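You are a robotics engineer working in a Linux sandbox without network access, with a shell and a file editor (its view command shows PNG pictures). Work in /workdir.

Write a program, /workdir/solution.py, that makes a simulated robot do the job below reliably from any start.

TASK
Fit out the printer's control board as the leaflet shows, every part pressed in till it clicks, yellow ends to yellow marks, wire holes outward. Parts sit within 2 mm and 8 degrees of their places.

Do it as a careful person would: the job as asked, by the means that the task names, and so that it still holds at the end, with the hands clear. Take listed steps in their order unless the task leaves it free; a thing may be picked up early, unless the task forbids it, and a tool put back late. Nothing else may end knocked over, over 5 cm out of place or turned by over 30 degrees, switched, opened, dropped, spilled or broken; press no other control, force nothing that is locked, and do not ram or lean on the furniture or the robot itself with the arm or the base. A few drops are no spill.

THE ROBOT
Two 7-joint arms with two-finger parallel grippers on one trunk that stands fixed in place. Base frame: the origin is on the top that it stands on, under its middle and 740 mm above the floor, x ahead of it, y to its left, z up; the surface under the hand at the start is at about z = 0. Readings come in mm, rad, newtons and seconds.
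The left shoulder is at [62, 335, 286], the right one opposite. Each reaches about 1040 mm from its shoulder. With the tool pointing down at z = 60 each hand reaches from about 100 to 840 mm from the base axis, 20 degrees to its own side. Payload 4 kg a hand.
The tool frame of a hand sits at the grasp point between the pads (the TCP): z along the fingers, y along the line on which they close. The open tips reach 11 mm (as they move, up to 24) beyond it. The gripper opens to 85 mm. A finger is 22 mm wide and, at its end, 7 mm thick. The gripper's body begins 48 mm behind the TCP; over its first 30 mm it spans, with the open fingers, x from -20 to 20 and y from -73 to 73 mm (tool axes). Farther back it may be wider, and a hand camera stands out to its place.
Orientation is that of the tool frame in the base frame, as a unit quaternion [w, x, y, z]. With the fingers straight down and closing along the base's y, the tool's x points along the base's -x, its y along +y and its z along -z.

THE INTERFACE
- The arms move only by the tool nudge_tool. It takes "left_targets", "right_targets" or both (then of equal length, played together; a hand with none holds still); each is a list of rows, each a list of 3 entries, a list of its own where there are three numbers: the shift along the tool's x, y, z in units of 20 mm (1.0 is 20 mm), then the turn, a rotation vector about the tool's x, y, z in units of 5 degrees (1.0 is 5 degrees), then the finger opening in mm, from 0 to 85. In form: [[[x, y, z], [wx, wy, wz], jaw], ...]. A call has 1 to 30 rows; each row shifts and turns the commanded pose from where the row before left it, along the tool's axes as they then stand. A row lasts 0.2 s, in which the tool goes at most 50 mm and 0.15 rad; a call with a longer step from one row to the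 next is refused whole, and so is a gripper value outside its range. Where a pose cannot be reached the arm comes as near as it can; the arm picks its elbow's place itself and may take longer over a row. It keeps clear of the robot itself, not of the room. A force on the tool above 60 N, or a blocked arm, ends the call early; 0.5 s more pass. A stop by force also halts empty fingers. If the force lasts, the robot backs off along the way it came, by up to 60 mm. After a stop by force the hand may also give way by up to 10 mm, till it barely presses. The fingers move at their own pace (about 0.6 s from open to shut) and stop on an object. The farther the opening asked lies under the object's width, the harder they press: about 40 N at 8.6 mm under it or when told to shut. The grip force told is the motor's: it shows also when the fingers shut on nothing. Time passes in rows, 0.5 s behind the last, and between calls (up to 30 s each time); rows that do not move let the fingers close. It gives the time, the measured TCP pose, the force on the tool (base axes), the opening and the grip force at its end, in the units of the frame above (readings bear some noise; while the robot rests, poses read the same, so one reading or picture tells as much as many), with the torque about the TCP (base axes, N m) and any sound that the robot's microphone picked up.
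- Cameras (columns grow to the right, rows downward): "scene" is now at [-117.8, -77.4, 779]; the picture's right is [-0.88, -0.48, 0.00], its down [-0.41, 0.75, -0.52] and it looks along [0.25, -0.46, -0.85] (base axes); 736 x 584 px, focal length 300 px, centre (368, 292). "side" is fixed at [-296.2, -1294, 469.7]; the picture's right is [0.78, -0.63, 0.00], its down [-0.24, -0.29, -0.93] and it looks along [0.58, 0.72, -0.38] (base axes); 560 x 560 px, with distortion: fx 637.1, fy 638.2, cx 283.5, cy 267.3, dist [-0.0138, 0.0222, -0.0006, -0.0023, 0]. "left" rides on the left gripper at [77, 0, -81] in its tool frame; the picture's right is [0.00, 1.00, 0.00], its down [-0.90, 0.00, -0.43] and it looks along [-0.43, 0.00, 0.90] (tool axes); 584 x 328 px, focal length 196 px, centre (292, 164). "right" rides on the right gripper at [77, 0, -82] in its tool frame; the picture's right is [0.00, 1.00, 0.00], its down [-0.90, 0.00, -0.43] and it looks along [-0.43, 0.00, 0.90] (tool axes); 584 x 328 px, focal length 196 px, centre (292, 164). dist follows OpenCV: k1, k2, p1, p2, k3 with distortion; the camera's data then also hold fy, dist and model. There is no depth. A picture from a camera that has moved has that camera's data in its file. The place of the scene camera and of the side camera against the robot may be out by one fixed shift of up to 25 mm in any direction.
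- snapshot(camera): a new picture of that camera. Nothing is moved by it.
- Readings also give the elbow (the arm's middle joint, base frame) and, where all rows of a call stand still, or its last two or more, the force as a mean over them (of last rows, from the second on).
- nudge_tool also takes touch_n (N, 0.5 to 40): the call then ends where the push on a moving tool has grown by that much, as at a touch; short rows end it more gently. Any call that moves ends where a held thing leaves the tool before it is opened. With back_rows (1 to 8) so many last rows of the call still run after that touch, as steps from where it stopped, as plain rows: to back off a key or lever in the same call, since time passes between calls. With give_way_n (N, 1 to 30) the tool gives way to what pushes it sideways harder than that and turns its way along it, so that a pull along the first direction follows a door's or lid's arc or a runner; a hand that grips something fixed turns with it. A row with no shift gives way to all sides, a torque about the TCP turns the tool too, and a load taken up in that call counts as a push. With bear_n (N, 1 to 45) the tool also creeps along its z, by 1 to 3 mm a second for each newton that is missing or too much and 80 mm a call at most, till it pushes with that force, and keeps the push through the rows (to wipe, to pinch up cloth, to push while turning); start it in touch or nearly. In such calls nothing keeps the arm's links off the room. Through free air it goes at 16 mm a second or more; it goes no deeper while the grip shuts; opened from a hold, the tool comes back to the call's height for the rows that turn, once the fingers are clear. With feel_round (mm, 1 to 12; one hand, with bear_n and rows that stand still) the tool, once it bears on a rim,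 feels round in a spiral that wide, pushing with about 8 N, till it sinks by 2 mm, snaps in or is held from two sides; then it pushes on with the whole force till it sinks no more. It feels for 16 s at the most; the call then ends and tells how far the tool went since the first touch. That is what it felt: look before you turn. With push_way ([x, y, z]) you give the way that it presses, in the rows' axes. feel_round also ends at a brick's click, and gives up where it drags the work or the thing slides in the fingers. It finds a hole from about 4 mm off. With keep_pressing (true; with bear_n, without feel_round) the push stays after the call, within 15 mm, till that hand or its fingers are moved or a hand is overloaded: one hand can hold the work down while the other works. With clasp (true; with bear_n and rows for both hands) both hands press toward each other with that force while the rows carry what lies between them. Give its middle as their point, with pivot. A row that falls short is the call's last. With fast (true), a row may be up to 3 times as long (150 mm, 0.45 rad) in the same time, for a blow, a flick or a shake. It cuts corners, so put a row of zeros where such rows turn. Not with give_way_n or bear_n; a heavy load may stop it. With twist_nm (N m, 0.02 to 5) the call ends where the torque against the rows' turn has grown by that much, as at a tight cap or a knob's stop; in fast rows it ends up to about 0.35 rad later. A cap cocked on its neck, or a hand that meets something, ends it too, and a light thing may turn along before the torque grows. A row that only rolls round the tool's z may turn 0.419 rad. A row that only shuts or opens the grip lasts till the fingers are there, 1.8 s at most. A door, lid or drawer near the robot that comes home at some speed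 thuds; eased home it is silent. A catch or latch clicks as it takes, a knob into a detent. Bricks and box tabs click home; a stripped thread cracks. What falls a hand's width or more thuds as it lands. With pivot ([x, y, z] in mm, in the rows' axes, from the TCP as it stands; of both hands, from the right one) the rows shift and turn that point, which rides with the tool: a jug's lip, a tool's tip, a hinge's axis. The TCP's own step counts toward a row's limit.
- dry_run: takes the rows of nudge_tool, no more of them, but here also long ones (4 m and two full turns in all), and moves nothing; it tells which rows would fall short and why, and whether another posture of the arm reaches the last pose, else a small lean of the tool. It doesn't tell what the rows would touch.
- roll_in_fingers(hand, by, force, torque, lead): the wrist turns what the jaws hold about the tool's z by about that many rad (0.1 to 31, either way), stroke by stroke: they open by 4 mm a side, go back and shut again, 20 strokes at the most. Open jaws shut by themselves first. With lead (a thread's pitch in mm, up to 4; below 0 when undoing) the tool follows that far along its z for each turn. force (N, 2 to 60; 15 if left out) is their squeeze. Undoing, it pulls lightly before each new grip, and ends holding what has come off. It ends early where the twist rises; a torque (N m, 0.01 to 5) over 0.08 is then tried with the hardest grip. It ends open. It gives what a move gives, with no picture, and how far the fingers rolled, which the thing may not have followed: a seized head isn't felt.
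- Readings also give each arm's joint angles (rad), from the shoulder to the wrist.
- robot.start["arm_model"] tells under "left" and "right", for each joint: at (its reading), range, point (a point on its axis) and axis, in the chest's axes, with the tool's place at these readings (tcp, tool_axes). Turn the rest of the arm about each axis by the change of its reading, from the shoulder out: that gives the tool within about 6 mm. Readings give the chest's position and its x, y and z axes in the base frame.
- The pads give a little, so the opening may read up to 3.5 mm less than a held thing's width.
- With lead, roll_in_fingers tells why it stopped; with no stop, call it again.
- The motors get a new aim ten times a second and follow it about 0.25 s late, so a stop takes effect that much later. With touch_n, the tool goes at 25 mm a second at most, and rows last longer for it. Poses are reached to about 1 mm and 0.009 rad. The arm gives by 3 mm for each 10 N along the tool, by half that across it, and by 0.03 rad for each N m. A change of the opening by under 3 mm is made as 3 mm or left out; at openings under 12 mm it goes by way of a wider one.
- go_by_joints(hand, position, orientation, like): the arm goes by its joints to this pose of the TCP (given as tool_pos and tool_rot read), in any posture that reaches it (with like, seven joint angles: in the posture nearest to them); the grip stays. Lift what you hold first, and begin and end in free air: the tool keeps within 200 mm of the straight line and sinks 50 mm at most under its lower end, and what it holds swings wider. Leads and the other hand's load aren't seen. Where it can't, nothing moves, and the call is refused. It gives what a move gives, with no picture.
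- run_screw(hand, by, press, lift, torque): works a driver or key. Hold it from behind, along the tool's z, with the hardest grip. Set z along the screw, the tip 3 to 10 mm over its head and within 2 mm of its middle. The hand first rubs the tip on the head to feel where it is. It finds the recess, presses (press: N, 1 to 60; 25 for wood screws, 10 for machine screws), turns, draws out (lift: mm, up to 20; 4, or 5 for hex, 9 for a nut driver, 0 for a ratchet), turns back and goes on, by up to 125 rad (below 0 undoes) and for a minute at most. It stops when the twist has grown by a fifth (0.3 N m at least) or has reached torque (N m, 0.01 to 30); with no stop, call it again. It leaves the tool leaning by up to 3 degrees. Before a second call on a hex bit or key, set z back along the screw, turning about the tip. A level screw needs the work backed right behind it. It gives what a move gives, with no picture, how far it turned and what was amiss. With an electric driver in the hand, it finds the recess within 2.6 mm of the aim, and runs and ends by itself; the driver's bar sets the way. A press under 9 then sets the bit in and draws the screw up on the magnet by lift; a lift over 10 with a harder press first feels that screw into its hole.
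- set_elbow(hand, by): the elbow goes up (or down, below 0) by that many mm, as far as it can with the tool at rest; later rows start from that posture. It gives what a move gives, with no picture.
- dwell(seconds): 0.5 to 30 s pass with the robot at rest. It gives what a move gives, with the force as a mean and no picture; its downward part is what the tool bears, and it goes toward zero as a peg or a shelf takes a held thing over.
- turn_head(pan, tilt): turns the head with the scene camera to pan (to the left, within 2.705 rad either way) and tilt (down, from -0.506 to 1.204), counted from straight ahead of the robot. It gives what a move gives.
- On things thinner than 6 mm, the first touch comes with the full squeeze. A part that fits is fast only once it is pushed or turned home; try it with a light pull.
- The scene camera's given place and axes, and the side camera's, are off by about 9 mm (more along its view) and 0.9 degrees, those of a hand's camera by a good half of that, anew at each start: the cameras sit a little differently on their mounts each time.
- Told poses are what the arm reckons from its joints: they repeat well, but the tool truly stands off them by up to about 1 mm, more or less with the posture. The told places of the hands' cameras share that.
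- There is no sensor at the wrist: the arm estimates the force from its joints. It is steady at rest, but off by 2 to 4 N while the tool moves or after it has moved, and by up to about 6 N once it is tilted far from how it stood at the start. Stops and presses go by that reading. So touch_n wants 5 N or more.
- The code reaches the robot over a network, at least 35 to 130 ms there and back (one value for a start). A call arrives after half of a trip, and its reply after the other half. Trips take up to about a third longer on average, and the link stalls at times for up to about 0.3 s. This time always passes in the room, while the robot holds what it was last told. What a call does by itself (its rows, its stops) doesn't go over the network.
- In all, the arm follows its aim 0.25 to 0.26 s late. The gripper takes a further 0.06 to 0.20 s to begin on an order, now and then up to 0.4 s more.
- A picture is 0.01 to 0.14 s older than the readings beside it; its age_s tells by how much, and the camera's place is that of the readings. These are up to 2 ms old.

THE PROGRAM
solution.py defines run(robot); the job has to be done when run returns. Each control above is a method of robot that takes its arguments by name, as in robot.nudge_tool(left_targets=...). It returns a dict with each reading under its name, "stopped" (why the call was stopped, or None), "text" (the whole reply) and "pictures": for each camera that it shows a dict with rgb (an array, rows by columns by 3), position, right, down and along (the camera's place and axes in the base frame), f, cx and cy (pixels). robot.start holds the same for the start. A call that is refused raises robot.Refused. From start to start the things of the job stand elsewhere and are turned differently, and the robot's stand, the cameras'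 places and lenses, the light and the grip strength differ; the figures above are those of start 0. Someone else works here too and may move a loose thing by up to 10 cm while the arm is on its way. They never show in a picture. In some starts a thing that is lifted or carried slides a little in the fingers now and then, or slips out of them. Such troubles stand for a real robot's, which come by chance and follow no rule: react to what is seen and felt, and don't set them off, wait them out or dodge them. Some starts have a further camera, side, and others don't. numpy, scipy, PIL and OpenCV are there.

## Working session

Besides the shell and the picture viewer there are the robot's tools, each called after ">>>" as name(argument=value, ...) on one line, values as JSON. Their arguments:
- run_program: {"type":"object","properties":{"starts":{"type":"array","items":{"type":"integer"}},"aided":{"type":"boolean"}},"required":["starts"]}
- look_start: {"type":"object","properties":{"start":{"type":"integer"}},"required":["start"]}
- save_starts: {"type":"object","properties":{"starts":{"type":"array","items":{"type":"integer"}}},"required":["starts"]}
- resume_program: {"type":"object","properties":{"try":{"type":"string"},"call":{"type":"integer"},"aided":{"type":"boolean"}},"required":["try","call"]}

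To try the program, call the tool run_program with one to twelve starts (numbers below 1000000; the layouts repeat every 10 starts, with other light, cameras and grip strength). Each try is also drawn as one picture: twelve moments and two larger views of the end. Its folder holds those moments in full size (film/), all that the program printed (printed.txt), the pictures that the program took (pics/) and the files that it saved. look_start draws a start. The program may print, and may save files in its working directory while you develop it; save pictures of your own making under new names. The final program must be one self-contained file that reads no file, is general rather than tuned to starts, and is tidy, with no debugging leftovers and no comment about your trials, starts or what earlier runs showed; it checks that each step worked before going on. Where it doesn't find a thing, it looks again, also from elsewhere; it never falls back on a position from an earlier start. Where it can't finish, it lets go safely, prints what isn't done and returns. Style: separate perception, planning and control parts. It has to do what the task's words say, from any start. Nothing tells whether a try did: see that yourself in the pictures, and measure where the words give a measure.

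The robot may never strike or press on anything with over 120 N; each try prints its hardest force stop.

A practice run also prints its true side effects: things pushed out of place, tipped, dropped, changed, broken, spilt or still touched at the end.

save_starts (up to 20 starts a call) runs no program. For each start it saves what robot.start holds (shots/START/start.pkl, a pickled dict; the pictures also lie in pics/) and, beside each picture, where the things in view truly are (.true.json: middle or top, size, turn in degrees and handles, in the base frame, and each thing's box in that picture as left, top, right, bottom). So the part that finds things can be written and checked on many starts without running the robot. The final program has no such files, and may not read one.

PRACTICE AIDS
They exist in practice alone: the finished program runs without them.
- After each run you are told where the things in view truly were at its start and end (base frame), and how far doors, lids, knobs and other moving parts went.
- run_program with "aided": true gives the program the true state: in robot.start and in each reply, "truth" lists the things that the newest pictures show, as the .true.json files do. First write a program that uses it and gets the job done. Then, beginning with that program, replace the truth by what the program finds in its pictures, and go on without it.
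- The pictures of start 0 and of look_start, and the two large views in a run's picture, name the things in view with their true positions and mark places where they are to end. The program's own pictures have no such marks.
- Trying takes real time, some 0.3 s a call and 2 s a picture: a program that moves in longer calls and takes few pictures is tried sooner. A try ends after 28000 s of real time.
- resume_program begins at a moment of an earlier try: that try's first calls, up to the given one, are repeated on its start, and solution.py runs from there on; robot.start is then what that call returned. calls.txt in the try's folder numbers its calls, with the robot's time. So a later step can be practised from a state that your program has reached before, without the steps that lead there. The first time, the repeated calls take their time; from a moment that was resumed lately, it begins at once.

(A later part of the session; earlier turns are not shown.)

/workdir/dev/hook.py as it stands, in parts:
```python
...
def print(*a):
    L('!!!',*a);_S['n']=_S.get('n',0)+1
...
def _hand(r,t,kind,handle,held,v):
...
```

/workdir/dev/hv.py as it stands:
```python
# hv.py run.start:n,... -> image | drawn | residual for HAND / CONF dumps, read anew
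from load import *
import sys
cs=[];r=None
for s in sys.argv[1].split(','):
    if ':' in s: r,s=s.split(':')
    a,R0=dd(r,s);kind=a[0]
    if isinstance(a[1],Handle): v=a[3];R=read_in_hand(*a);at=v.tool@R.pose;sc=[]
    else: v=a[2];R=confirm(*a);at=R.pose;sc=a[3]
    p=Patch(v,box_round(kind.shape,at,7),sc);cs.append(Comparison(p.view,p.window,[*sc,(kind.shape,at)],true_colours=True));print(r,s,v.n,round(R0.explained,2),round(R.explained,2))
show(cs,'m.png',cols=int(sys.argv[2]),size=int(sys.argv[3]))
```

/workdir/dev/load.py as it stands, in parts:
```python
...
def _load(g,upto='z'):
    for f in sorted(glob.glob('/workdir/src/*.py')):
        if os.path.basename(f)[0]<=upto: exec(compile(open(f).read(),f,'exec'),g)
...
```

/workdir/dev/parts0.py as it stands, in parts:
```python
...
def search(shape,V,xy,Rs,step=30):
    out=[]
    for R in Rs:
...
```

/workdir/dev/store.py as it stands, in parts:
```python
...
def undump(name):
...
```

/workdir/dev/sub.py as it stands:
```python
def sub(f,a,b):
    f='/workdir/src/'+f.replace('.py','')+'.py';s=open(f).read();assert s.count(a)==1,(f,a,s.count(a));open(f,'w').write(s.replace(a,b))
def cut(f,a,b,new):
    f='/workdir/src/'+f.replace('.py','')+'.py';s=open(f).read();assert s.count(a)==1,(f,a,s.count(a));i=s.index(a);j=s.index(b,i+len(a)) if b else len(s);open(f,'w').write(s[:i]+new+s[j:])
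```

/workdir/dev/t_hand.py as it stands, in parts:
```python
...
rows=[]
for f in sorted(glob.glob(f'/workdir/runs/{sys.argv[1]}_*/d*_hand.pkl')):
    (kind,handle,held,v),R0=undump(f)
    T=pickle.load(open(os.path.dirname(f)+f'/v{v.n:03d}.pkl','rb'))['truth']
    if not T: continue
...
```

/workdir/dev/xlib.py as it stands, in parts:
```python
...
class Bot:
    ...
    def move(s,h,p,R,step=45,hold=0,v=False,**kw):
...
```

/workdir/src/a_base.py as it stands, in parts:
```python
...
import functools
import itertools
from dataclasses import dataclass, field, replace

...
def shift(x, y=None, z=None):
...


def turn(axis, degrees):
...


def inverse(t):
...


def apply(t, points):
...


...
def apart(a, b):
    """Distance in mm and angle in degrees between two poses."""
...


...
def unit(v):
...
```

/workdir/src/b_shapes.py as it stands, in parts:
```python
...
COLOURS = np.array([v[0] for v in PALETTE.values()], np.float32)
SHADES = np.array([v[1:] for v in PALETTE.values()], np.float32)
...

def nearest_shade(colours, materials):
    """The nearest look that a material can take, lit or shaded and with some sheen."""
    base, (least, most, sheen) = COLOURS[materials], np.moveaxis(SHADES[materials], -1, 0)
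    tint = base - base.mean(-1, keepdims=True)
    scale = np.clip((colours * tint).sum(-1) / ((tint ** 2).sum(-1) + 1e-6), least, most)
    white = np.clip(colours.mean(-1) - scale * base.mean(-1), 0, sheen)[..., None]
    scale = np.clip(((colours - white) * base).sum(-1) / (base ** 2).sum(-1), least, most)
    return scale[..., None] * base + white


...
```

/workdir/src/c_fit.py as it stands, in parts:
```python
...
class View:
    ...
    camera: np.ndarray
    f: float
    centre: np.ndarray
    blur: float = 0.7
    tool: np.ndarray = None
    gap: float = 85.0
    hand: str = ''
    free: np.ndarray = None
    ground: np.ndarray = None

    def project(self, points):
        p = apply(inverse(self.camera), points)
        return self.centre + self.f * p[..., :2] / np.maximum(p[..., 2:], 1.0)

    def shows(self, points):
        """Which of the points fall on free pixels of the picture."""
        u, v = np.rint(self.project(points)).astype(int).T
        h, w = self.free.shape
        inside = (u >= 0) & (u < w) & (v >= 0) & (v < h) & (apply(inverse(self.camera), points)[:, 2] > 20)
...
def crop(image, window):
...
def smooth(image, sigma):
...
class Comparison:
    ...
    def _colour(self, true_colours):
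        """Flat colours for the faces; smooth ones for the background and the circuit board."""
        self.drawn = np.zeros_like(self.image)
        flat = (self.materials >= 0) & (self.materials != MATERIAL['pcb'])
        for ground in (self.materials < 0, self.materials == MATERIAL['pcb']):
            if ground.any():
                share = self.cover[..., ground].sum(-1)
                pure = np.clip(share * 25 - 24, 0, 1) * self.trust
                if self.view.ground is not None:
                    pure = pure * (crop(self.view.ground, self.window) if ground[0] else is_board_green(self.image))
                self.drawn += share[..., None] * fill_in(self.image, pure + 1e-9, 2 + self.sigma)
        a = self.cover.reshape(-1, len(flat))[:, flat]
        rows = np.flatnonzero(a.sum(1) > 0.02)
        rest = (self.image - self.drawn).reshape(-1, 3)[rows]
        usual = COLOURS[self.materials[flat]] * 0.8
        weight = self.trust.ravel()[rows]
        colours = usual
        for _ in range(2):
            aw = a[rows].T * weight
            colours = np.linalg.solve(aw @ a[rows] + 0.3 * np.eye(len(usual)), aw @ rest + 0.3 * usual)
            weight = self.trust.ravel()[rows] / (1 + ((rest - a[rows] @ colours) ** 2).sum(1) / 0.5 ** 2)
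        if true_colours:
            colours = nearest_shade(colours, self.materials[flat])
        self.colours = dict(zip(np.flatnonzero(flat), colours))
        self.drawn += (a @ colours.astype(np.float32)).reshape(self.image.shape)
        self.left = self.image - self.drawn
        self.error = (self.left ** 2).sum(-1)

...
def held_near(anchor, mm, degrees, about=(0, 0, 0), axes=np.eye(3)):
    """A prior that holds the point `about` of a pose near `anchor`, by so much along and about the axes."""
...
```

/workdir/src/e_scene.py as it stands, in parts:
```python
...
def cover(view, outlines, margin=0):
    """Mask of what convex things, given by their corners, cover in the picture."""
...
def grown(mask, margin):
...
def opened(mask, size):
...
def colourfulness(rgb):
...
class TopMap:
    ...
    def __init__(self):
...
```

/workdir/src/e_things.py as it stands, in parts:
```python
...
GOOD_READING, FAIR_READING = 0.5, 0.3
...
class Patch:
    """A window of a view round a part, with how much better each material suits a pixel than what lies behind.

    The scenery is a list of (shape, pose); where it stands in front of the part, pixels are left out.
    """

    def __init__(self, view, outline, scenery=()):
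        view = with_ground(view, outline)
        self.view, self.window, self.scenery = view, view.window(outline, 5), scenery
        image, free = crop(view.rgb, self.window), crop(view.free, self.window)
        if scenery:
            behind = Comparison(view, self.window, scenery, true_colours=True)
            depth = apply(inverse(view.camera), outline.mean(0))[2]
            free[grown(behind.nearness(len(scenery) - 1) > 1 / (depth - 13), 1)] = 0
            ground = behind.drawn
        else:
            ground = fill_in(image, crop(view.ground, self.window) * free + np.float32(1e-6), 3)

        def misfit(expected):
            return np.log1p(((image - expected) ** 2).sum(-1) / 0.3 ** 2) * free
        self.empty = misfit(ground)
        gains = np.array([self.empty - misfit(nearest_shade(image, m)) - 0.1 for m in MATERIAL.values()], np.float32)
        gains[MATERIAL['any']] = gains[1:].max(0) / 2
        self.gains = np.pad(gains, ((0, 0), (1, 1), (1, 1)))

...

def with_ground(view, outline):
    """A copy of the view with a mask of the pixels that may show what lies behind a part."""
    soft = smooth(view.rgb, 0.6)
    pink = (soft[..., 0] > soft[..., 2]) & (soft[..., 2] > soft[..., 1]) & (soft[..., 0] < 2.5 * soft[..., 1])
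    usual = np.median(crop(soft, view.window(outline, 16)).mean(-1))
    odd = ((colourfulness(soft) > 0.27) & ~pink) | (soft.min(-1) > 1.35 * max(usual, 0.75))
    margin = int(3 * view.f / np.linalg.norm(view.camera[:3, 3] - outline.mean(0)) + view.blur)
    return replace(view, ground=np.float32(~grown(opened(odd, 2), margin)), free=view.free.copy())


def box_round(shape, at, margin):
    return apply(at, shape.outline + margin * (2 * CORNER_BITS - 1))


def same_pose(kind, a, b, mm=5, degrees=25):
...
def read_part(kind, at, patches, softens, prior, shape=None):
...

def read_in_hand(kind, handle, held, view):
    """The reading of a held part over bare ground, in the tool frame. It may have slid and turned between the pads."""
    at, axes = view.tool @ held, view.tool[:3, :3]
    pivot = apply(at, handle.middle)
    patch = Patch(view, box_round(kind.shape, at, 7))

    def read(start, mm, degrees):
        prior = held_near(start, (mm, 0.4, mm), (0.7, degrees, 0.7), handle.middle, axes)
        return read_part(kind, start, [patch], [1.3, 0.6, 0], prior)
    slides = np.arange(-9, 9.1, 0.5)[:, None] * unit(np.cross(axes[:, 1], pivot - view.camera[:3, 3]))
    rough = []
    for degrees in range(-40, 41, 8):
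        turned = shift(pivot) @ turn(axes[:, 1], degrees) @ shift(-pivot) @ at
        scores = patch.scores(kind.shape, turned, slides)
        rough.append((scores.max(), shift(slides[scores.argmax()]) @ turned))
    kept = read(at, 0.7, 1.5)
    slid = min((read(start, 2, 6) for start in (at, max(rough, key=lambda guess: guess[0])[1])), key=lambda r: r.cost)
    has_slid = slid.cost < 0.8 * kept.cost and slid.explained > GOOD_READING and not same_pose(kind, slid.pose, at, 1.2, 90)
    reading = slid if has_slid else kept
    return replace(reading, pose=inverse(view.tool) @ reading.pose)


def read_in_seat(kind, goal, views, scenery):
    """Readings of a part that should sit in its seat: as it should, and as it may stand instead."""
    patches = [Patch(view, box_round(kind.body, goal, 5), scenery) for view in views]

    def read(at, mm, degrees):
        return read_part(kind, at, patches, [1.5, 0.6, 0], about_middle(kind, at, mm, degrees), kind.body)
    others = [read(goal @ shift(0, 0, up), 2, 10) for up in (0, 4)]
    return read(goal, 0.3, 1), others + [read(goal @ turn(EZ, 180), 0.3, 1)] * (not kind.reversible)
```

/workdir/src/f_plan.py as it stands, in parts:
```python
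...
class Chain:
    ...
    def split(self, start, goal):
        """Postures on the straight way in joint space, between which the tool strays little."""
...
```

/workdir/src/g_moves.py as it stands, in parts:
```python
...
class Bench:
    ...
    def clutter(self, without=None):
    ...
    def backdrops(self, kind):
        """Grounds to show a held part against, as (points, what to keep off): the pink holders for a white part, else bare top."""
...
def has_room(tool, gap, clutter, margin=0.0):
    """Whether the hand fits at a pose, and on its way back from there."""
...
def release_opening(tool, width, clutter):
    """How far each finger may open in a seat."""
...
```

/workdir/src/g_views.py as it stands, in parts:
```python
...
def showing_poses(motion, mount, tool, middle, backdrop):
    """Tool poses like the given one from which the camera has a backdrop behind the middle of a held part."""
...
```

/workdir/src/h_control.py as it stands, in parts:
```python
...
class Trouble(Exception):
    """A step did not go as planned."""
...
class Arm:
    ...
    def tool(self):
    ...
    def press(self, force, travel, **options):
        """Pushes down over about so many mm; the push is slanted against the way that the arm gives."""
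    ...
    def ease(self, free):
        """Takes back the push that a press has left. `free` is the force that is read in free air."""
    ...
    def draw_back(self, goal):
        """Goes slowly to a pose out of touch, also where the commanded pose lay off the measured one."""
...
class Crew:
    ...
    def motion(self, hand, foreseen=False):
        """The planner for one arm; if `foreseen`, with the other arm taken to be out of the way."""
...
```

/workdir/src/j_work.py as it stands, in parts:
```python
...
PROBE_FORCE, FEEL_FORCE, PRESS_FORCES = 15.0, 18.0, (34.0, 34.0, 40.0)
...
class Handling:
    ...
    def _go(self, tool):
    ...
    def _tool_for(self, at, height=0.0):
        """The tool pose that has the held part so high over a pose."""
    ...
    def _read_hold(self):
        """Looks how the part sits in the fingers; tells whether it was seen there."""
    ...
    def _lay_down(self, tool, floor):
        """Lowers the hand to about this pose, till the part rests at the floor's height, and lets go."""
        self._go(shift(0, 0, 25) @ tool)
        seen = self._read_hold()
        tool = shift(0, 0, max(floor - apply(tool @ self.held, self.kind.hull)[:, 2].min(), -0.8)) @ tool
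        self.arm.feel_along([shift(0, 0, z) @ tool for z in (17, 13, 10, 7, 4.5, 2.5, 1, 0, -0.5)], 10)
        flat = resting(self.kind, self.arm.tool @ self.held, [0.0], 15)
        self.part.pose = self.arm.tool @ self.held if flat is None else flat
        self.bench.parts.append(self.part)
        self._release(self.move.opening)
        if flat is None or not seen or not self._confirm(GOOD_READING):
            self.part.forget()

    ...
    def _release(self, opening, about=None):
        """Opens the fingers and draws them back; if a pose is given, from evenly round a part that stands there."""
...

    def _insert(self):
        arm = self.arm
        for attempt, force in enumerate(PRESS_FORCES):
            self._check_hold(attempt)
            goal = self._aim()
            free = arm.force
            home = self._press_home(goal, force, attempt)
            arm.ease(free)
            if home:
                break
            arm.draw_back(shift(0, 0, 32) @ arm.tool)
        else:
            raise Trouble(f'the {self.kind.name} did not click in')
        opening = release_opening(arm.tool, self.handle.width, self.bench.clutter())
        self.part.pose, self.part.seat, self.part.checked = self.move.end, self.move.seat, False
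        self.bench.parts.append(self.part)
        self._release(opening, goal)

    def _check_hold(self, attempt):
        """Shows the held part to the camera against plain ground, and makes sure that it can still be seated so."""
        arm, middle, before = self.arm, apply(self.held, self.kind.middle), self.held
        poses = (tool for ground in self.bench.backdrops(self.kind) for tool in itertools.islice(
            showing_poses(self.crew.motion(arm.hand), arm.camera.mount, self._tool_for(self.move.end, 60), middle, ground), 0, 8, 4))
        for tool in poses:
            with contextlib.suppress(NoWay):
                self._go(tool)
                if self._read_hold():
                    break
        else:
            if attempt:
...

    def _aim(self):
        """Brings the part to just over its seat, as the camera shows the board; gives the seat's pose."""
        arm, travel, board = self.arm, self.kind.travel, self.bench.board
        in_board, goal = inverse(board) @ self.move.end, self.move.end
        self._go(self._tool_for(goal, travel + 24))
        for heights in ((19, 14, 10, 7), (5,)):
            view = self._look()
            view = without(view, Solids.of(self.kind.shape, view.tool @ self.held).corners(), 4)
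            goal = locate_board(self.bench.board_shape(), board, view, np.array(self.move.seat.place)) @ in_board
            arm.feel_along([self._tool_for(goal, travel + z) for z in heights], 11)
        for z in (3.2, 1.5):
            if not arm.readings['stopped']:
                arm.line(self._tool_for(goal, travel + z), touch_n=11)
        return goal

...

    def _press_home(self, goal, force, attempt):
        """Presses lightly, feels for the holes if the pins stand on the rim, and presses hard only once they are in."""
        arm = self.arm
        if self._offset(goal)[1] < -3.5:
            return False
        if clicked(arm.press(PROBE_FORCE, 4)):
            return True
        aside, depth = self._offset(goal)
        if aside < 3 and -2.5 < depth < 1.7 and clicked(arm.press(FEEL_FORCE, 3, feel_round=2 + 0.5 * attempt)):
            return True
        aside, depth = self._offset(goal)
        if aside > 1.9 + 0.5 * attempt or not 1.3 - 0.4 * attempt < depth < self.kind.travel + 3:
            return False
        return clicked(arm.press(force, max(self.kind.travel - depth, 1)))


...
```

View /workdir/pics/m.png

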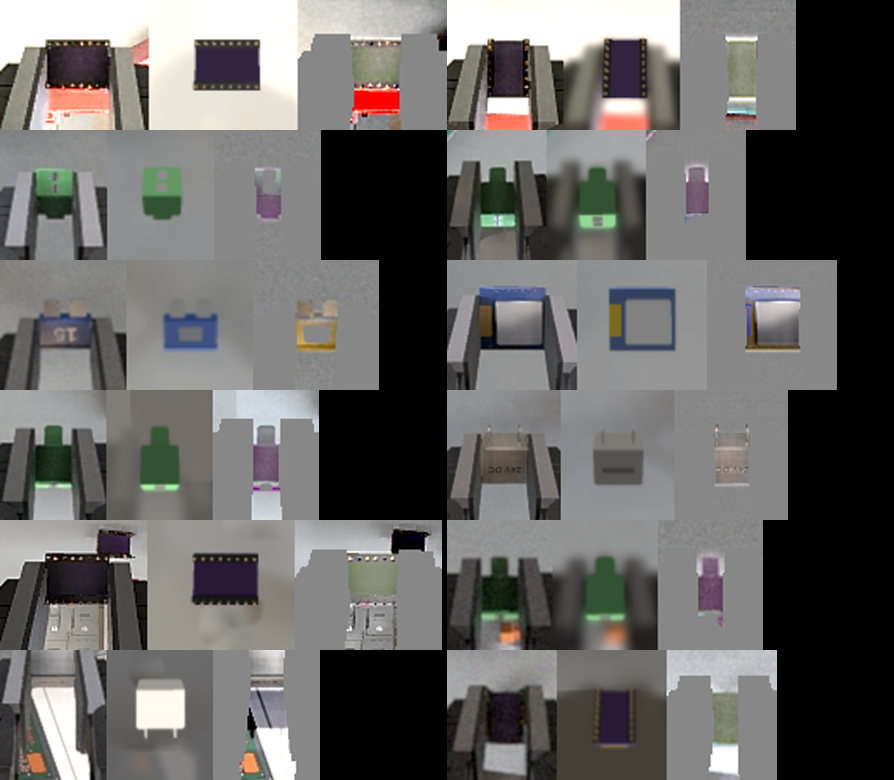

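```bash
cd /workdir/dev; cat > t_slide.py <<'E'
from load import *
import sys,re
for d in sorted(glob.glob(f'/workdir/runs/{sys.argv[1]}_*')):
    pressed=False
    for l in open(d+'/log.txt'):
        if l.startswith(' MOVE'): pressed=False;mv=l;first=True
        if l.startswith('  PRESS'): pressed=True
        m=re.match(r'  HAND (d\d+_hand).* d\[(.*?)\]',l)
        if m and not pressed:
            e=np.array(m[2].split(),float)
            if 2.0<np.linalg.norm(e)<25:
                try: (kind,handle,held,v),R0=undump(f'{d}/{m[1]}.pkl')
                except Exception as x: print('old');break
                s=unit(apply(v.tool@held,kind.middle)-v.camera[:3,3])
                print(d[-11:],m[1][:4],kind.name[:7],re.search(r'h\d tilt \S+',mv)[0],'SEAT' in mv,first,'world',e,'tool',e@v.tool[:3,:3],'down in tool',-v.tool[2,:3],'sight',s@v.tool[:3,:3],'read',apply(R0.pose,kind.middle)-apply(held,kind.middle))
            first=False
E
python3 t_slide.py 01[78] | cut -c1-230
```

```text
old
old
old
old
old
old
old
old
old
old
018_start11 d096 extrude h0 tilt 64>36 False True world [-1.3  0.4 -2. ] tool [1.42 1.34 1.43] down in tool [0.59 0.01 0.81] sight [-0.56 -0.01  0.83] read [-0.18  0.34 -0.19]
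018_start11 d159 relay h0 tilt 34>56 True True world [ 0.  -2.6  1.3] tool [ 2.52 -0.01  1.45] down in tool [-0.83 -0.    0.55] sight [-0.59  0.01  0.81] read [1.73 0.01 1.34]
018_start11 d160 relay h0 tilt 34>56 True False world [ 0.4 -2.6  1.1] tool [ 2.36 -0.41  1.55] down in tool [-0.83 -0.    0.55] sight [-0.59  0.01  0.81] read [1.74 0.01 1.26]
018_start11 d162 relay h0 tilt 34>56 True False world [-0.4  1.  -3.3] tool [2.69 0.35 2.17] down in tool [ 0.56 -0.01  0.83] sight [-0.6   0.01  0.8 ] read [ -7.65   0.04 -11.91]
018_start12 d014 stepper h2 tilt 0>0 False True world [0.2 0.7 2. ] tool [-0.61 -0.38 -2.  ] down in tool [-0.01  0.    1.  ] sight [-0.64 -0.03  0.77] read [-0.86  0.01 -0.48]
018_start12 d043 stepper h3 tilt 66>32 False True world [ 1.1  1.7 -0.1] tool [ 1.48  1.11 -0.82] down in tool [0.53 0.   0.85] sight [-0.63 -0.03  0.77] read [ 0.19 -0.23  0.23]
018_start15 d178 fan bri h2 tilt 1>2 False True world [ 2.3 -0.8  0.3] tool [ 2.44  0.18 -0.21] down in tool [-0.04  0.    1.  ] sight [-0.56 -0.56  0.61] read [ 1.52 -0.4   0.99]
018_start16 d052 stepper h1 tilt 4>4 True True world [ 0.1  0.2 -2.2] tool [-0.27  0.21  2.18] down in tool [-0.08  0.    1.  ] sight [-0.66 -0.05  0.75] read [ 0.72 -0.03  0.81]
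018_start17 d027 stepper h0 tilt 68>32 True True world [-1.8 -1.3 -0.3] tool [-1.07 -1.8   0.79] down in tool [ 0.41 -0.01  0.91] sight [-0.56 -0.05  0.83] read [0.17 0.16 0.36]
018_start17 d061 stepper h0 tilt 68>32 True True world [-1.4 -0.9 -1.2] tool [-0.33 -1.42  1.44] down in tool [ 0.41 -0.01  0.91] sight [-0.56 -0.05  0.82] read [ 0.34 -0.38  0.59]
018_start17 d084 extrude h2 tilt 32>68 False True world [-0.8  2.7  0.1] tool [-0.9   0.8  -2.55] down in tool [-0.93  0.    0.37] sight [-0.58 -0.    0.82] read [0.27 0.25 0.39]
```

```bash
cd /workdir; cat > /tmp/e3.py <<'E'
exec(open('/workdir/dev/sub.py').read())
sub('b_shapes' if 0 else 'a_base','import itertools\n','import itertools\n')
import re,glob
f=[f for f in glob.glob('/workdir/src/*.py') if 'def nearest_shade' in open(f).read()][0].split('/')[-1]
sub(f,'''def nearest_shade(colours, materials):
    """The nearest look that a material can take, lit or shaded and with some sheen."""
    base, (least, most, sheen) = COLOURS[materials], np.moveaxis(SHADES[materials], -1, 0)
''','''def nearest_shade(colours, materials, dim):
    """The nearest look that a material can take, lit or shaded and with some sheen; `dim` deepens the shade."""
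    base, (least, most, sheen) = COLOURS[materials], np.moveaxis(SHADES[materials] * (dim, 1, 1), -1, 0)
''')
sub('c_fit','''    ground: np.ndarray = None
''','''    ground: np.ndarray = None
    dim: float = 1.0
''')
sub('c_fit','nearest_shade(colours, self.materials[flat])','nearest_shade(colours, self.materials[flat], self.view.dim)')
sub('e_things','nearest_shade(image, m)','nearest_shade(image, m, view.dim)')
sub('e_things','''    def __init__(self, view, outline, scenery=()):
        view = with_ground(view, outline)
''','''    def __init__(self, view, outline, scenery=(), core=()):
        view = with_ground(view, outline, core)
''')
sub('e_things','''    The scenery is a list of (shape, pose); where it stands in front of the part, pixels are left out.
''','''    The scenery is a list of (shape, pose); where it stands in front of the part, pixels are left out.
    The core is a list of convex outlines that the part is expected to fill.
''')
cut('e_things','def with_ground(view, outline):','def box_round','''def with_ground(view, outline, core):
    """A copy of the view with a mask of the pixels that may show what lies behind a part."""
    soft, window, filled = smooth(view.rgb, 0.6), view.window(outline, 16), cover(view, core, 2)
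    pink = (soft[..., 0] > soft[..., 2]) & (soft[..., 2] > soft[..., 1]) & (soft[..., 0] < 2.5 * soft[..., 1])
    usual = np.median(np.r_[crop(soft, window)[crop((view.free > 0) & ~filled, window)].mean(-1), 1])
    odd = ((colourfulness(soft) > 0.27) & ~pink) | (soft.min(-1) > 1.35 * max(usual, 0.75))
    margin = int(3 * view.f / np.linalg.norm(view.camera[:3, 3] - outline.mean(0)) + view.blur)
    return replace(view, ground=np.float32(~grown(opened(odd, 2), margin) & ~filled), free=view.free.copy())


''')
cut('e_things','def read_in_hand(','def read_in_seat','''def read_in_hand(kind, handle, held, view):
    """The reading of a held part over plain ground, in the tool frame. It may have slid and turned between the pads."""
    at, axes = view.tool @ held, view.tool[:3, :3]
    pivot = apply(at, handle.middle)
    patch = Patch(replace(view, dim=0.4), box_round(kind.shape, at, 7), core=[apply(at, kind.hull)])

    def read(start, mm, degrees):
        prior = held_near(start, (mm, 0.4, mm), (0.7, degrees, 0.7), handle.middle, axes)
        return read_part(kind, start, [patch], [1.3, 0.6, 0], prior)
    slides, rough = np.arange(-10, 10.1, 0.5)[:, None] * (axes @ (0.45, 0, 0.9)), []
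    for degrees in range(-54, 55, 9):
        turned = shift(pivot) @ turn(axes[:, 1], degrees) @ shift(-pivot) @ at
        scores = patch.scores(kind.shape, turned, slides)
        rough.append((scores.max(), shift(slides[scores.argmax()]) @ turned))
    starts = [at]
    for _, start in sorted(rough, key=lambda guess: -guess[0]):
        starts += [start] * all(not same_pose(kind, start, other, 1.5, 12) for other in starts)
    kept = read(at, 0.7, 1.5)
    slid = min((read(start, 2, 6) for start in starts[:5]), key=lambda reading: reading.cost)
    has_slid = slid.cost < 0.85 * kept.cost and slid.explained > GOOD_READING and not same_pose(kind, slid.pose, at, 1.2, 6)
    reading = slid if has_slid else kept
    return replace(reading, pose=inverse(view.tool) @ reading.pose)


''')
E
python3 /tmp/e3.py; grep -n "def cover" -A12 src/e_scene.py; grep -n "dim\|View" dev/store.py; cd dev; time python3 t_hand.py 018
```

```text
27:def cover(view, outlines, margin=0):
28-    """Mask of what convex things, given by their corners, cover in the picture."""
29-    mask = np.zeros(view.rgb.shape[:2], np.uint8)
30-    for corners in outlines:
31-        if apply(inverse(view.camera), corners)[:, 2].max() > 5:
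32-            cv2.fillConvexPoly(mask, cv2.convexHull(np.rint(view.project(corners).clip(-3e4, 3e4)).astype(np.int32)), 1)
33-    return grown(mask, margin)
34-
35-
36-def grown(mask, margin):
37-    return cv2.dilate(mask.astype(np.uint8), np.ones((2 * margin + 1,) * 2, np.uint8)) > 0
38-
39-
13:        if isinstance(o,View):
27:    v=View(**m);v.n=n;v.truth=tr;v.tag=tag;return v
214 mean [1.6  3.07 1.68 3.35 0.49 1.8  5.98 0.75 0.24]
018.10:026 stepper prior 0.8 0 old 0.8 0 0.45 new 0.8 0 0.46
018.10:124 15 A fu prior 0.9 1 old 1.0 1 0.70 new 1.3 10 0.85
018.11:096 extrude prior 2.4 2 old 2.5 0 0.58 new 2.3 1 0.62
018.11:101 extrude prior 0.6 0 old 1.2 2 0.75 new 3.7 35 0.88
018.11:108 20 A fu prior 1.1 1 old 0.9 1 0.54 new 2.5 9 0.90
018.11:133 15 A fu prior 1.6 7 old 0.8 7 0.78 new 1.0 6 0.93
018.11:144 10 A fu prior 6.5 33 old 6.6 33 0.52 new 3.6 8 0.88
018.11:145 10 A fu prior 6.9 33 old 7.1 33 0.53 new 4.9 4 0.88
018.11:146 10 A fu prior 8.1 36 old 5.4 6 0.82 new 5.2 5 0.88
018.11:159 relay prior 2.9 0 old 0.7 2 -0.07 new 2.9 4 0.54
018.11:160 relay prior 2.8 0 old 0.8 2 -0.17 new 3.1 4 0.55
018.11:161 relay prior 1.7 0 old 3.4 1 0.35 new 3.4 1 0.28
018.11:162 relay prior 3.5 1 old 17.5 56 0.75 new 20.9 55 0.74
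018.11:169 relay prior 0.5 1 old 0.9 1 0.13 new 3.8 46 0.61
018.11:170 relay prior 1.2 1 old 1.3 1 0.14 new 4.3 45 0.64
018.11:171 relay prior 0.5 0 old 0.8 0 -0.39 new 3.0 31 0.60
018.11:172 relay prior 0.9 0 old 1.1 0 0.12 new 4.4 55 0.56
018.11:178 relay prior 0.9 0 old 0.9 1 0.12 new 0.9 1 0.53
018.11:179 relay prior 0.9 0 old 0.9 1 -0.22 new 0.9 1 0.51
018.11:180 relay prior 0.3 0 old 0.4 2 0.23 new 0.4 2 0.32
018.11:181 relay prior 0.9 0 old 15.2 50 0.55 new 1.1 2 0.00
018.11:188 relay prior 1.5 0 old 1.6 1 0.06 new 1.4 1 0.16
018.11:189 relay prior 1.8 0 old 2.0 1 0.13 new 3.6 41 0.55
018.11:190 relay prior 1.3 0 old 1.5 0 -1.41 new 2.2 32 0.64
018.11:191 relay prior 3.4 1 old 4.3 1 -0.94 new 3.7 1 -0.15
018.11:192 relay prior 3.1 1 old 4.5 1 -0.24 new 4.1 0 -0.03
018.11:193 relay prior 3.6 1 old 3.2 0 -0.27 new 3.1 22 0.71
018.11:194 relay prior 5.0 16 old 6.0 17 -0.99 new 5.9 17 0.25
018.11:195 relay prior 5.7 16 old 7.0 17 -0.03 new 7.0 16 0.37
018.11:196 relay prior 5.4 16 old 5.6 15 -0.18 new 5.1 15 -0.07
018.11:197 relay prior 4.7 16 old 4.9 17 -1.46 new 4.3 17 -0.65
018.11:218 narrow  prior 2.4 2 old 2.4 1 0.78 new 2.5 1 0.90
018.11:224 narrow  prior 1.6 0 old 1.2 0 0.83 new 0.4 8 0.87
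018.11:232 wide te prior 1.1 0 old 1.0 2 0.89 new 0.9 8 0.91
018.11:237 wide te prior 1.2 0 old 1.4 0 0.32 new 1.5 0 0.27
018.12:043 stepper prior 2.0 0 old 2.1 1 0.36 new 2.1 1 0.39
018.12:059 extrude prior 1.1 0 old 1.3 1 0.43 new 1.3 1 0.43
018.14:102 20 A fu prior 0.7 1 old 0.8 1 0.72 new 1.1 18 0.85
018.14:131 relay prior 0.3 0 old 0.4 1 0.00 new 0.4 0 0.55
018.14:132 relay prior 0.3 0 old 0.2 0 -0.06 new 0.2 0 0.47
018.14:133 relay prior 0.6 0 old 0.6 0 -1.67 new 3.0 29 0.55
018.14:134 relay prior 0.6 0 old 0.8 1 -1.55 new 0.8 1 0.20
018.14:141 relay prior 0.8 1 old 0.6 1 -1.70 new 2.0 57 0.55
018.14:142 relay prior 0.5 1 old 0.8 1 -0.06 new 3.4 53 0.61
018.14:143 relay prior 0.7 0 old 1.3 0 -1.43 new 7.1 51 0.77
018.14:144 relay prior 0.4 0 old 1.8 3 -0.76 new 9.3 43 0.80
018.14:150 relay prior 1.0 1 old 0.6 1 -0.17 new 2.3 54 0.51
018.14:151 relay prior 0.9 1 old 0.7 1 -0.14 new 2.2 54 0.52
018.14:152 relay prior 1.3 0 old 1.1 0 -0.00 new 1.0 29 0.57
018.15:104 10 A fu prior 5.9 35 old 5.9 34 0.59 new 4.1 4 0.89
018.15:105 10 A fu prior 5.8 35 old 6.0 35 0.61 new 3.9 9 0.91
018.15:106 10 A fu prior 7.3 41 old 3.9 4 0.85 new 3.7 6 0.90
018.15:111 10 A fu prior 1.1 1 old 1.0 1 0.63 new 1.6 10 0.92
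018.15:112 10 A fu prior 3.9 18 old 3.5 18 0.59 new 3.8 16 0.93
018.15:113 10 A fu prior 5.6 31 old 5.5 32 0.57 new 2.0 10 0.89
018.15:114 10 A fu prior 6.8 38 old 3.4 5 0.81 new 3.8 4 0.88
018.15:120 10 A fu prior 5.9 27 old 6.0 25 0.68 new 5.1 0 0.94
018.15:121 10 A fu prior 6.3 29 old 6.5 1 0.94 new 6.6 1 0.95
018.15:122 10 A fu prior 8.6 24 old 8.0 32 0.56 new 6.4 43 0.55
018.15:131 10 A fu prior 1.6 1 old 1.2 2 0.58 new 2.0 22 0.84
018.15:150 radio m prior 1.4 0 old 1.6 2 0.02 new 1.7 2 0.40
018.15:151 radio m prior 1.1 0 old 1.5 0 -0.01 new 1.5 1 0.40
018.15:152 radio m prior 0.8 0 old 1.0 2 0.34 new 0.9 2 0.53
018.16:023 stepper prior 0.6 2 old 0.5 1 0.44 new 0.5 1 0.45
018.16:057 extrude prior 1.1 1 old 0.9 0 0.29 new 0.8 0 0.32
018.16:064 extrude prior 1.0 0 old 0.6 1 0.49 new 0.6 1 0.49
018.16:097 15 A fu prior 6.1 8 old 4.6 7 0.54 new 2.4 1 0.94
018.16:098 15 A fu prior 5.5 4 old 5.4 4 0.77 new 5.5 3 0.86
018.17:027 stepper prior 2.2 1 old 2.3 1 0.77 new 2.3 0 0.77
018.17:084 extrude prior 2.8 1 old 3.2 1 0.59 new 3.2 1 0.64
018.17:089 extrude prior 1.2 1 old 1.0 0 0.49 new 1.0 0 0.51
018.18:037 stepper prior 1.2 1 old 1.5 0 0.67 new 4.6 25 0.76
018.18:038 stepper prior 4.3 17 old 2.6 18 0.82 new 4.9 1 0.82
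018.18:039 stepper prior 5.3 21 old 5.1 20 0.68 new 4.9 8 0.74
018.18:040 stepper prior 4.1 22 old 3.9 21 0.83 new 3.9 21 0.83
018.18:059 stepper prior 1.5 0 old 1.8 2 0.62 new 2.8 20 0.76
018.19:014 stepper prior 4.3 7 old 3.0 5 0.87 new 2.9 6 0.87
018.19:015 stepper prior 5.1 8 old 3.7 6 0.89 new 3.6 7 0.90
018.19:016 stepper prior 3.9 5 old 1.6 5 0.91 new 0.8 9 0.94
real	0m52.902s
user	0m51.529s
sys	0m0.599s
```

```bash
cd /workdir/dev; cat > t_hand2.py <<'E'
from load import *
import sys,re
src=open('/workdir/src/e_things.py').read();i=src.index('def read_in_hand');j=src.index('def read_in_seat')
exec(src[i:j].replace('    has_slid =','    return kept,slid\n    has_slid ='))
rows=[]
for f in sorted(glob.glob(f'/workdir/runs/{sys.argv[1]}_*/d*_hand.pkl')):
    (kind,handle,held,v),R0=undump(f)
    T=pickle.load(open(os.path.dirname(f)+f'/v{v.n:03d}.pkl','rb'))['truth']
    if not T: continue
    c=apply(v.tool@held,kind.middle);t=min(T,key=lambda t:np.linalg.norm(np.array(t['centre'])-c))
    if np.linalg.norm(np.array(t['centre'])-c)>25: continue
    k,s=read_in_hand(kind,handle,held,v)
    def err(at): return np.linalg.norm(apply(at,kind.middle)-t['centre']),abs(np.degrees(np.arccos(np.clip(at[2,2],-1,1)))-t['tilt'])
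    rows.append((s.cost/k.cost,f[14:30].replace('_start','.').replace('/d',':').split('_')[0],kind.name[:7],'kept %.1f %2.0f'%err(k.pose),'%.2f'%k.explained,'slid %.1f %2.0f'%err(s.pose),'%.2f'%s.explained,'left ratio %.2f'%((1-s.explained)/(1-k.explained))))
for r in sorted(rows):
    if r[0]<.87: print('%.2f'%r[0],*r[1:])
E
python3 t_hand2.py 018;  python3 hv.py 18.11:101,108,18.14:102,18.15:131,111,18.18:37,59,18.10:124 2 130
```

```text
0.25 018.16:097 15 A fu kept 5.4 10 0.63 slid 2.4  1 0.94 left ratio 0.16
0.33 018.15:120 10 A fu kept 6.0 25 0.68 slid 5.1  0 0.94 left ratio 0.20
0.38 018.15:121 10 A fu kept 6.4 29 0.76 slid 6.6  1 0.95 left ratio 0.22
0.41 018.11:193 relay kept 3.0  1 0.54 slid 3.1 22 0.71 left ratio 0.62
0.41 018.11:162 relay kept 5.5  5 0.55 slid 20.9 55 0.74 left ratio 0.57
0.47 018.14:144 relay kept 1.6  3 0.57 slid 9.3 43 0.80 left ratio 0.47
0.48 018.11:170 relay kept 1.3  1 0.23 slid 4.3 45 0.64 left ratio 0.47
0.50 018.15:012 stepper kept 0.7  2 0.82 slid 0.4  5 0.91 left ratio 0.51
0.50 018.14:152 relay kept 1.1  0 0.13 slid 1.0 29 0.57 left ratio 0.49
0.51 018.15:106 10 A fu kept 7.1 41 0.73 slid 3.7  6 0.90 left ratio 0.37
0.51 018.11:169 relay kept 0.9  2 0.21 slid 3.8 46 0.61 left ratio 0.50
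0.51 018.14:141 relay kept 0.6  1 0.11 slid 2.0 57 0.55 left ratio 0.51
0.53 018.11:181 relay kept 1.1  2 0.00 slid 10.0 51 0.45 left ratio 0.55
0.53 018.11:196 relay kept 5.1 15 -0.07 slid 5.9 23 -0.05 left ratio 0.98
0.54 018.11:146 10 A fu kept 8.0 35 0.72 slid 5.2  5 0.88 left ratio 0.44
0.54 018.11:189 relay kept 1.9  0 0.16 slid 3.6 41 0.55 left ratio 0.54
0.55 018.11:172 relay kept 1.1  0 0.09 slid 4.4 55 0.56 left ratio 0.48
0.57 018.14:143 relay kept 1.3  0 0.32 slid 7.1 51 0.77 left ratio 0.33
0.58 018.11:171 relay kept 0.8  0 0.12 slid 3.0 31 0.60 left ratio 0.45
0.59 018.14:142 relay kept 0.7  1 0.33 slid 3.4 53 0.61 left ratio 0.59
0.59 018.19:016 stepper kept 2.3  4 0.88 slid 0.8  9 0.94 left ratio 0.50
0.59 018.11:197 relay kept 4.3 17 -0.65 slid 1.1  9 0.20 left ratio 0.48
0.59 018.10:131 15 A fu kept 2.1  1 0.69 slid 1.3  1 0.85 left ratio 0.49
0.60 018.14:133 relay kept 0.6  0 0.22 slid 3.0 29 0.55 left ratio 0.58
0.60 018.11:101 extrude kept 1.1  1 0.76 slid 3.7 35 0.88 left ratio 0.50
0.60 018.11:190 relay kept 1.5  0 0.21 slid 2.2 32 0.64 left ratio 0.46
0.61 018.14:151 relay kept 0.7  1 0.20 slid 2.2 54 0.52 left ratio 0.60
0.62 018.15:104 10 A fu kept 5.9 34 0.78 slid 4.1  4 0.89 left ratio 0.50
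0.63 018.18:038 stepper kept 3.6 16 0.71 slid 4.9  1 0.82 left ratio 0.64
0.63 018.14:150 relay kept 0.6  1 0.21 slid 2.3 54 0.51 left ratio 0.62
0.64 018.15:112 10 A fu kept 3.6 18 0.84 slid 3.8 16 0.93 left ratio 0.47
0.65 018.15:105 10 A fu kept 6.0 34 0.82 slid 3.9  9 0.91 left ratio 0.52
0.65 018.11:188 relay kept 1.4  1 0.16 slid 2.2 26 0.46 left ratio 0.65
0.67 018.15:122 10 A fu kept 8.4 22 0.74 slid 6.4 43 0.55 left ratio 1.72
0.68 018.11:191 relay kept 3.7  1 -0.15 slid 2.9 35 0.24 left ratio 0.66
0.68 018.14:134 relay kept 0.8  1 0.20 slid 2.9 37 0.47 left ratio 0.66
0.70 018.11:133 15 A fu kept 0.8  7 0.88 slid 1.0  6 0.93 left ratio 0.60
0.70 018.15:114 10 A fu kept 6.7 39 0.78 slid 3.8  4 0.88 left ratio 0.56
0.71 018.15:113 10 A fu kept 5.5 32 0.83 slid 2.0 10 0.89 left ratio 0.63
0.73 018.15:083 20 A fu kept 0.3  1 0.81 slid 1.5  3 0.90 left ratio 0.54
0.73 018.15:131 10 A fu kept 1.3  2 0.74 slid 2.0 22 0.84 left ratio 0.63
0.74 018.10:124 15 A fu kept 1.0  1 0.74 slid 1.3 10 0.85 left ratio 0.59
0.74 018.15:011 stepper kept 1.1  1 0.83 slid 1.7  5 0.88 left ratio 0.72
0.75 018.11:134 15 A fu kept 1.1  4 0.89 slid 1.7  2 0.93 left ratio 0.64
0.75 018.11:217 narrow  kept 0.6  2 0.74 slid 1.9  5 0.83 left ratio 0.65
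0.75 018.18:025 stepper kept 1.0  1 0.92 slid 1.8  4 0.94 left ratio 0.67
0.76 018.14:102 20 A fu kept 0.8  1 0.77 slid 1.1 18 0.85 left ratio 0.64
0.76 018.11:144 10 A fu kept 6.5 34 0.83 slid 3.6  8 0.88 left ratio 0.72
0.77 018.18:059 stepper kept 1.7  2 0.68 slid 2.8 20 0.76 left ratio 0.76
0.78 018.11:145 10 A fu kept 7.1 33 0.84 slid 4.9  4 0.88 left ratio 0.76
0.78 018.11:160 relay kept 0.9  2 0.43 slid 3.1  4 0.55 left ratio 0.78
0.79 018.15:139 relay kept 0.6  3 0.85 slid 1.6  5 0.88 left ratio 0.79
0.79 018.16:096 15 A fu kept 0.7  5 0.86 slid 1.2  4 0.90 left ratio 0.70
0.80 018.15:035 stepper kept 0.6  1 0.95 slid 0.7  5 0.96 left ratio 0.76
0.80 018.11:161 relay kept 3.4  1 0.28 slid 11.1 42 0.18 left ratio 1.15
0.81 018.18:070 extrude kept 1.3  0 0.91 slid 1.8  3 0.93 left ratio 0.77
0.81 018.11:224 narrow  kept 1.3  1 0.83 slid 0.4  8 0.87 left ratio 0.81
0.81 018.11:192 relay kept 4.1  0 -0.03 slid 3.4 33 0.17 left ratio 0.80
0.82 018.14:045 wide te kept 0.6  2 0.90 slid 1.7  3 0.92 left ratio 0.78
0.82 018.11:159 relay kept 0.8  2 0.44 slid 2.9  4 0.54 left ratio 0.82
0.82 018.11:108 20 A fu kept 1.0  0 0.84 slid 2.5  9 0.90 left ratio 0.62
0.83 018.15:111 10 A fu kept 0.9  1 0.89 slid 1.6 10 0.92 left ratio 0.72
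0.83 018.15:151 radio m kept 1.5  1 0.40 slid 3.5 22 0.50 left ratio 0.83
0.83 018.11:232 wide te kept 1.0  2 0.89 slid 0.9  8 0.91 left ratio 0.81
0.84 018.18:037 stepper kept 1.5  0 0.70 slid 4.6 25 0.76 left ratio 0.80
0.84 018.15:192 narrow  kept 0.5  1 0.94 slid 1.4  2 0.95 left ratio 0.82
0.84 018.11:212 radio m kept 0.4  1 0.75 slid 0.4  1 0.80 left ratio 0.81
0.84 018.18:039 stepper kept 5.2 20 0.74 slid 4.9  8 0.74 left ratio 1.01
0.85 018.15:150 radio m kept 1.7  2 0.40 slid 2.9 21 0.49 left ratio 0.84
0.85 018.15:019 stepper kept 0.8  2 0.91 slid 2.2  2 0.92 left ratio 0.88
0.86 018.19:014 stepper kept 2.9  6 0.87 slid 0.7  4 0.92 left ratio 0.60
0.86 018.11:073 stepper kept 0.7  1 0.91 slid 0.9  5 0.92 left ratio 0.87
0.87 018.16:052 stepper kept 1.7  1 0.56 slid 0.9  1 0.62 left ratio 0.86
0.87 018.18:053 stepper kept 1.6  0 0.71 slid 5.3 35 0.78 left ratio 0.77
0.87 018.14:162 narrow  kept 1.3  1 0.84 slid 1.4  2 0.87 left ratio 0.82
18.11 101 148 0.75 0.88
18.11 108 158 0.54 0.9
18.14 102 131 0.72 0.85
18.15 131 181 0.58 0.84
18.15 111 146 0.63 0.92
18.18 37 55 0.67 0.76
18.18 59 91 0.62 0.76
18.10 124 167 0.7 0.85
```

View /workdir/pics/m.png

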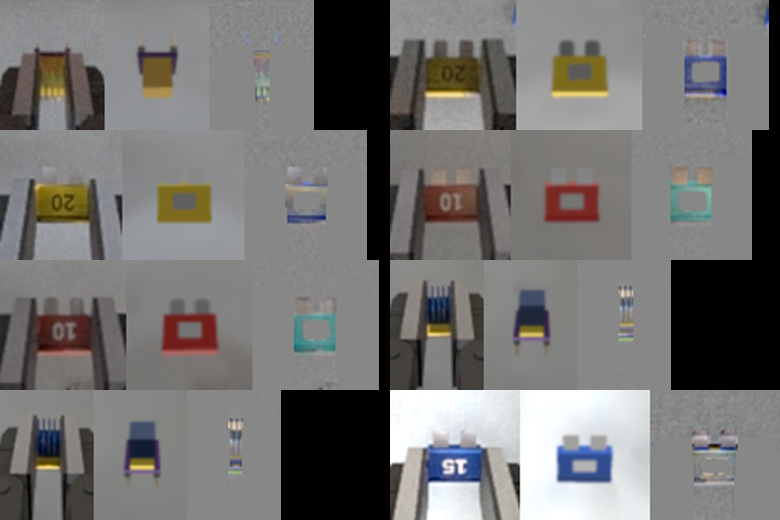

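```bash
cd /workdir; cat > /tmp/e4.py <<'E'
exec(open('/workdir/dev/sub.py').read())
cut('e_things','''    slides, rough = np.arange(-10''','''    reading = slid if''','''    slides = np.arange(-10, 10.1, 0.5)[:, None] * (axes @ (0.45, 0, 0.9))
    starts = [at]
    for degrees in (-12, 0, 12):
        turned = shift(pivot) @ turn(axes[:, 1], degrees) @ shift(-pivot) @ at
        starts.append(shift(slides[patch.scores(kind.shape, turned, slides).argmax()]) @ turned)
    kept = read(at, 0.7, 1.5)
    slid = min((read(start, 2, 4) for start in starts), key=lambda reading: reading.cost * (1 + apart(at, reading.pose)[1] / 100))
    has_slid = slid.cost < 0.66 * kept.cost and slid.explained > 0.6 and not same_pose(kind, slid.pose, at, 1.2, 90)
''')
cut('j_work','''    def _insert(self):''','''    def _aim(self):''','''    def _insert(self):
        arm = self.arm
        self._check_hold()
        goal = self._aim()
        free = arm.force
        home = self._press_home(goal, min(len(self.part.failures), 2))
        arm.ease(free)
        if not home:
            arm.draw_back(shift(0, 0, 32) @ arm.tool)
            raise Trouble(f'the {self.kind.name} did not click in')
        opening = release_opening(arm.tool, self.handle.width, self.bench.clutter())
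        self.part.pose, self.part.seat, self.part.checked = self.move.end, self.move.seat, False
        self.bench.parts.append(self.part)
        self._release(opening, goal)

    def _check_hold(self):
        """Shows the held part to the camera against plain ground, and makes sure that it can still be seated so."""
        arm, middle = self.arm, apply(self.held, self.kind.middle)
        poses = (tool for ground in self.bench.backdrops(self.kind) for tool in itertools.islice(
            showing_poses(self.crew.motion(arm.hand), arm.camera.mount, self._tool_for(self.move.end, 60), middle, ground), 0, 8, 4))
        for tool in poses:
            with contextlib.suppress(NoWay):
                self._go(tool)
                if self._read_hold():
                    break
        if not has_room(self._tool_for(self.move.end), self.handle.width, self.bench.clutter(), -1.0):
            raise Trouble(f'the {self.kind.name} has slid too far in the fingers')

''')
sub('j_work','def _press_home(self, goal, force, attempt):','def _press_home(self, goal, attempt):')
sub('j_work','arm.press(force, max(','arm.press(PRESS_FORCES[attempt], max(')
sub('j_work','''        self._go(shift(0, 0, 25) @ tool)
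        seen = self._read_hold()
''','''        self._go(shift(0, 0, 25) @ tool)
        seen = self.kind.colour == 'white' or self._read_hold()
''')
E
python3 /tmp/e4.py; cd dev; python3 t_hand.py 018 | grep -v relay | awk '{ if ($(NF-2)>1.9 || $(NF-1)>5 || NR==1) print }'
```

```text
214 mean [1.6  3.07 1.68 3.35 0.49 1.65 3.32 0.71 0.19]
018.11:096 extrude prior 2.4 2 old 2.5 0 0.58 new 2.3 1 0.62
018.11:133 15 A fu prior 1.6 7 old 0.8 7 0.78 new 0.8 7 0.88
018.11:144 10 A fu prior 6.5 33 old 6.6 33 0.52 new 6.5 34 0.83
018.11:145 10 A fu prior 6.9 33 old 7.1 33 0.53 new 7.1 33 0.84
018.11:146 10 A fu prior 8.1 36 old 5.4 6 0.82 new 8.0 35 0.72
018.11:218 narrow  prior 2.4 2 old 2.4 1 0.78 new 2.5 1 0.90
018.12:043 stepper prior 2.0 0 old 2.1 1 0.36 new 2.1 1 0.39
018.15:104 10 A fu prior 5.9 35 old 5.9 34 0.59 new 4.6 21 0.89
018.15:105 10 A fu prior 5.8 35 old 6.0 35 0.61 new 6.0 34 0.82
018.15:106 10 A fu prior 7.3 41 old 3.9 4 0.85 new 5.7 24 0.85
018.15:112 10 A fu prior 3.9 18 old 3.5 18 0.59 new 3.0 18 0.93
018.15:113 10 A fu prior 5.6 31 old 5.5 32 0.57 new 5.5 32 0.83
018.15:114 10 A fu prior 6.8 38 old 3.4 5 0.81 new 6.7 39 0.78
018.15:120 10 A fu prior 5.9 27 old 6.0 25 0.68 new 6.0 25 0.68
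018.15:121 10 A fu prior 6.3 29 old 6.5 1 0.94 new 6.4 29 0.76
018.15:122 10 A fu prior 8.6 24 old 8.0 32 0.56 new 8.4 22 0.74
018.16:097 15 A fu prior 6.1 8 old 4.6 7 0.54 new 2.3 4 0.94
018.16:098 15 A fu prior 5.5 4 old 5.4 4 0.77 new 5.5 3 0.86
018.17:027 stepper prior 2.2 1 old 2.3 1 0.77 new 2.3 0 0.77
018.17:084 extrude prior 2.8 1 old 3.2 1 0.59 new 3.2 1 0.64
018.18:038 stepper prior 4.3 17 old 2.6 18 0.82 new 3.6 16 0.71
018.18:039 stepper prior 5.3 21 old 5.1 20 0.68 new 5.2 20 0.74
018.18:040 stepper prior 4.1 22 old 3.9 21 0.83 new 3.9 21 0.83
018.19:014 stepper prior 4.3 7 old 3.0 5 0.87 new 2.9 6 0.87
018.19:015 stepper prior 5.1 8 old 3.7 6 0.89 new 3.6 7 0.90
```

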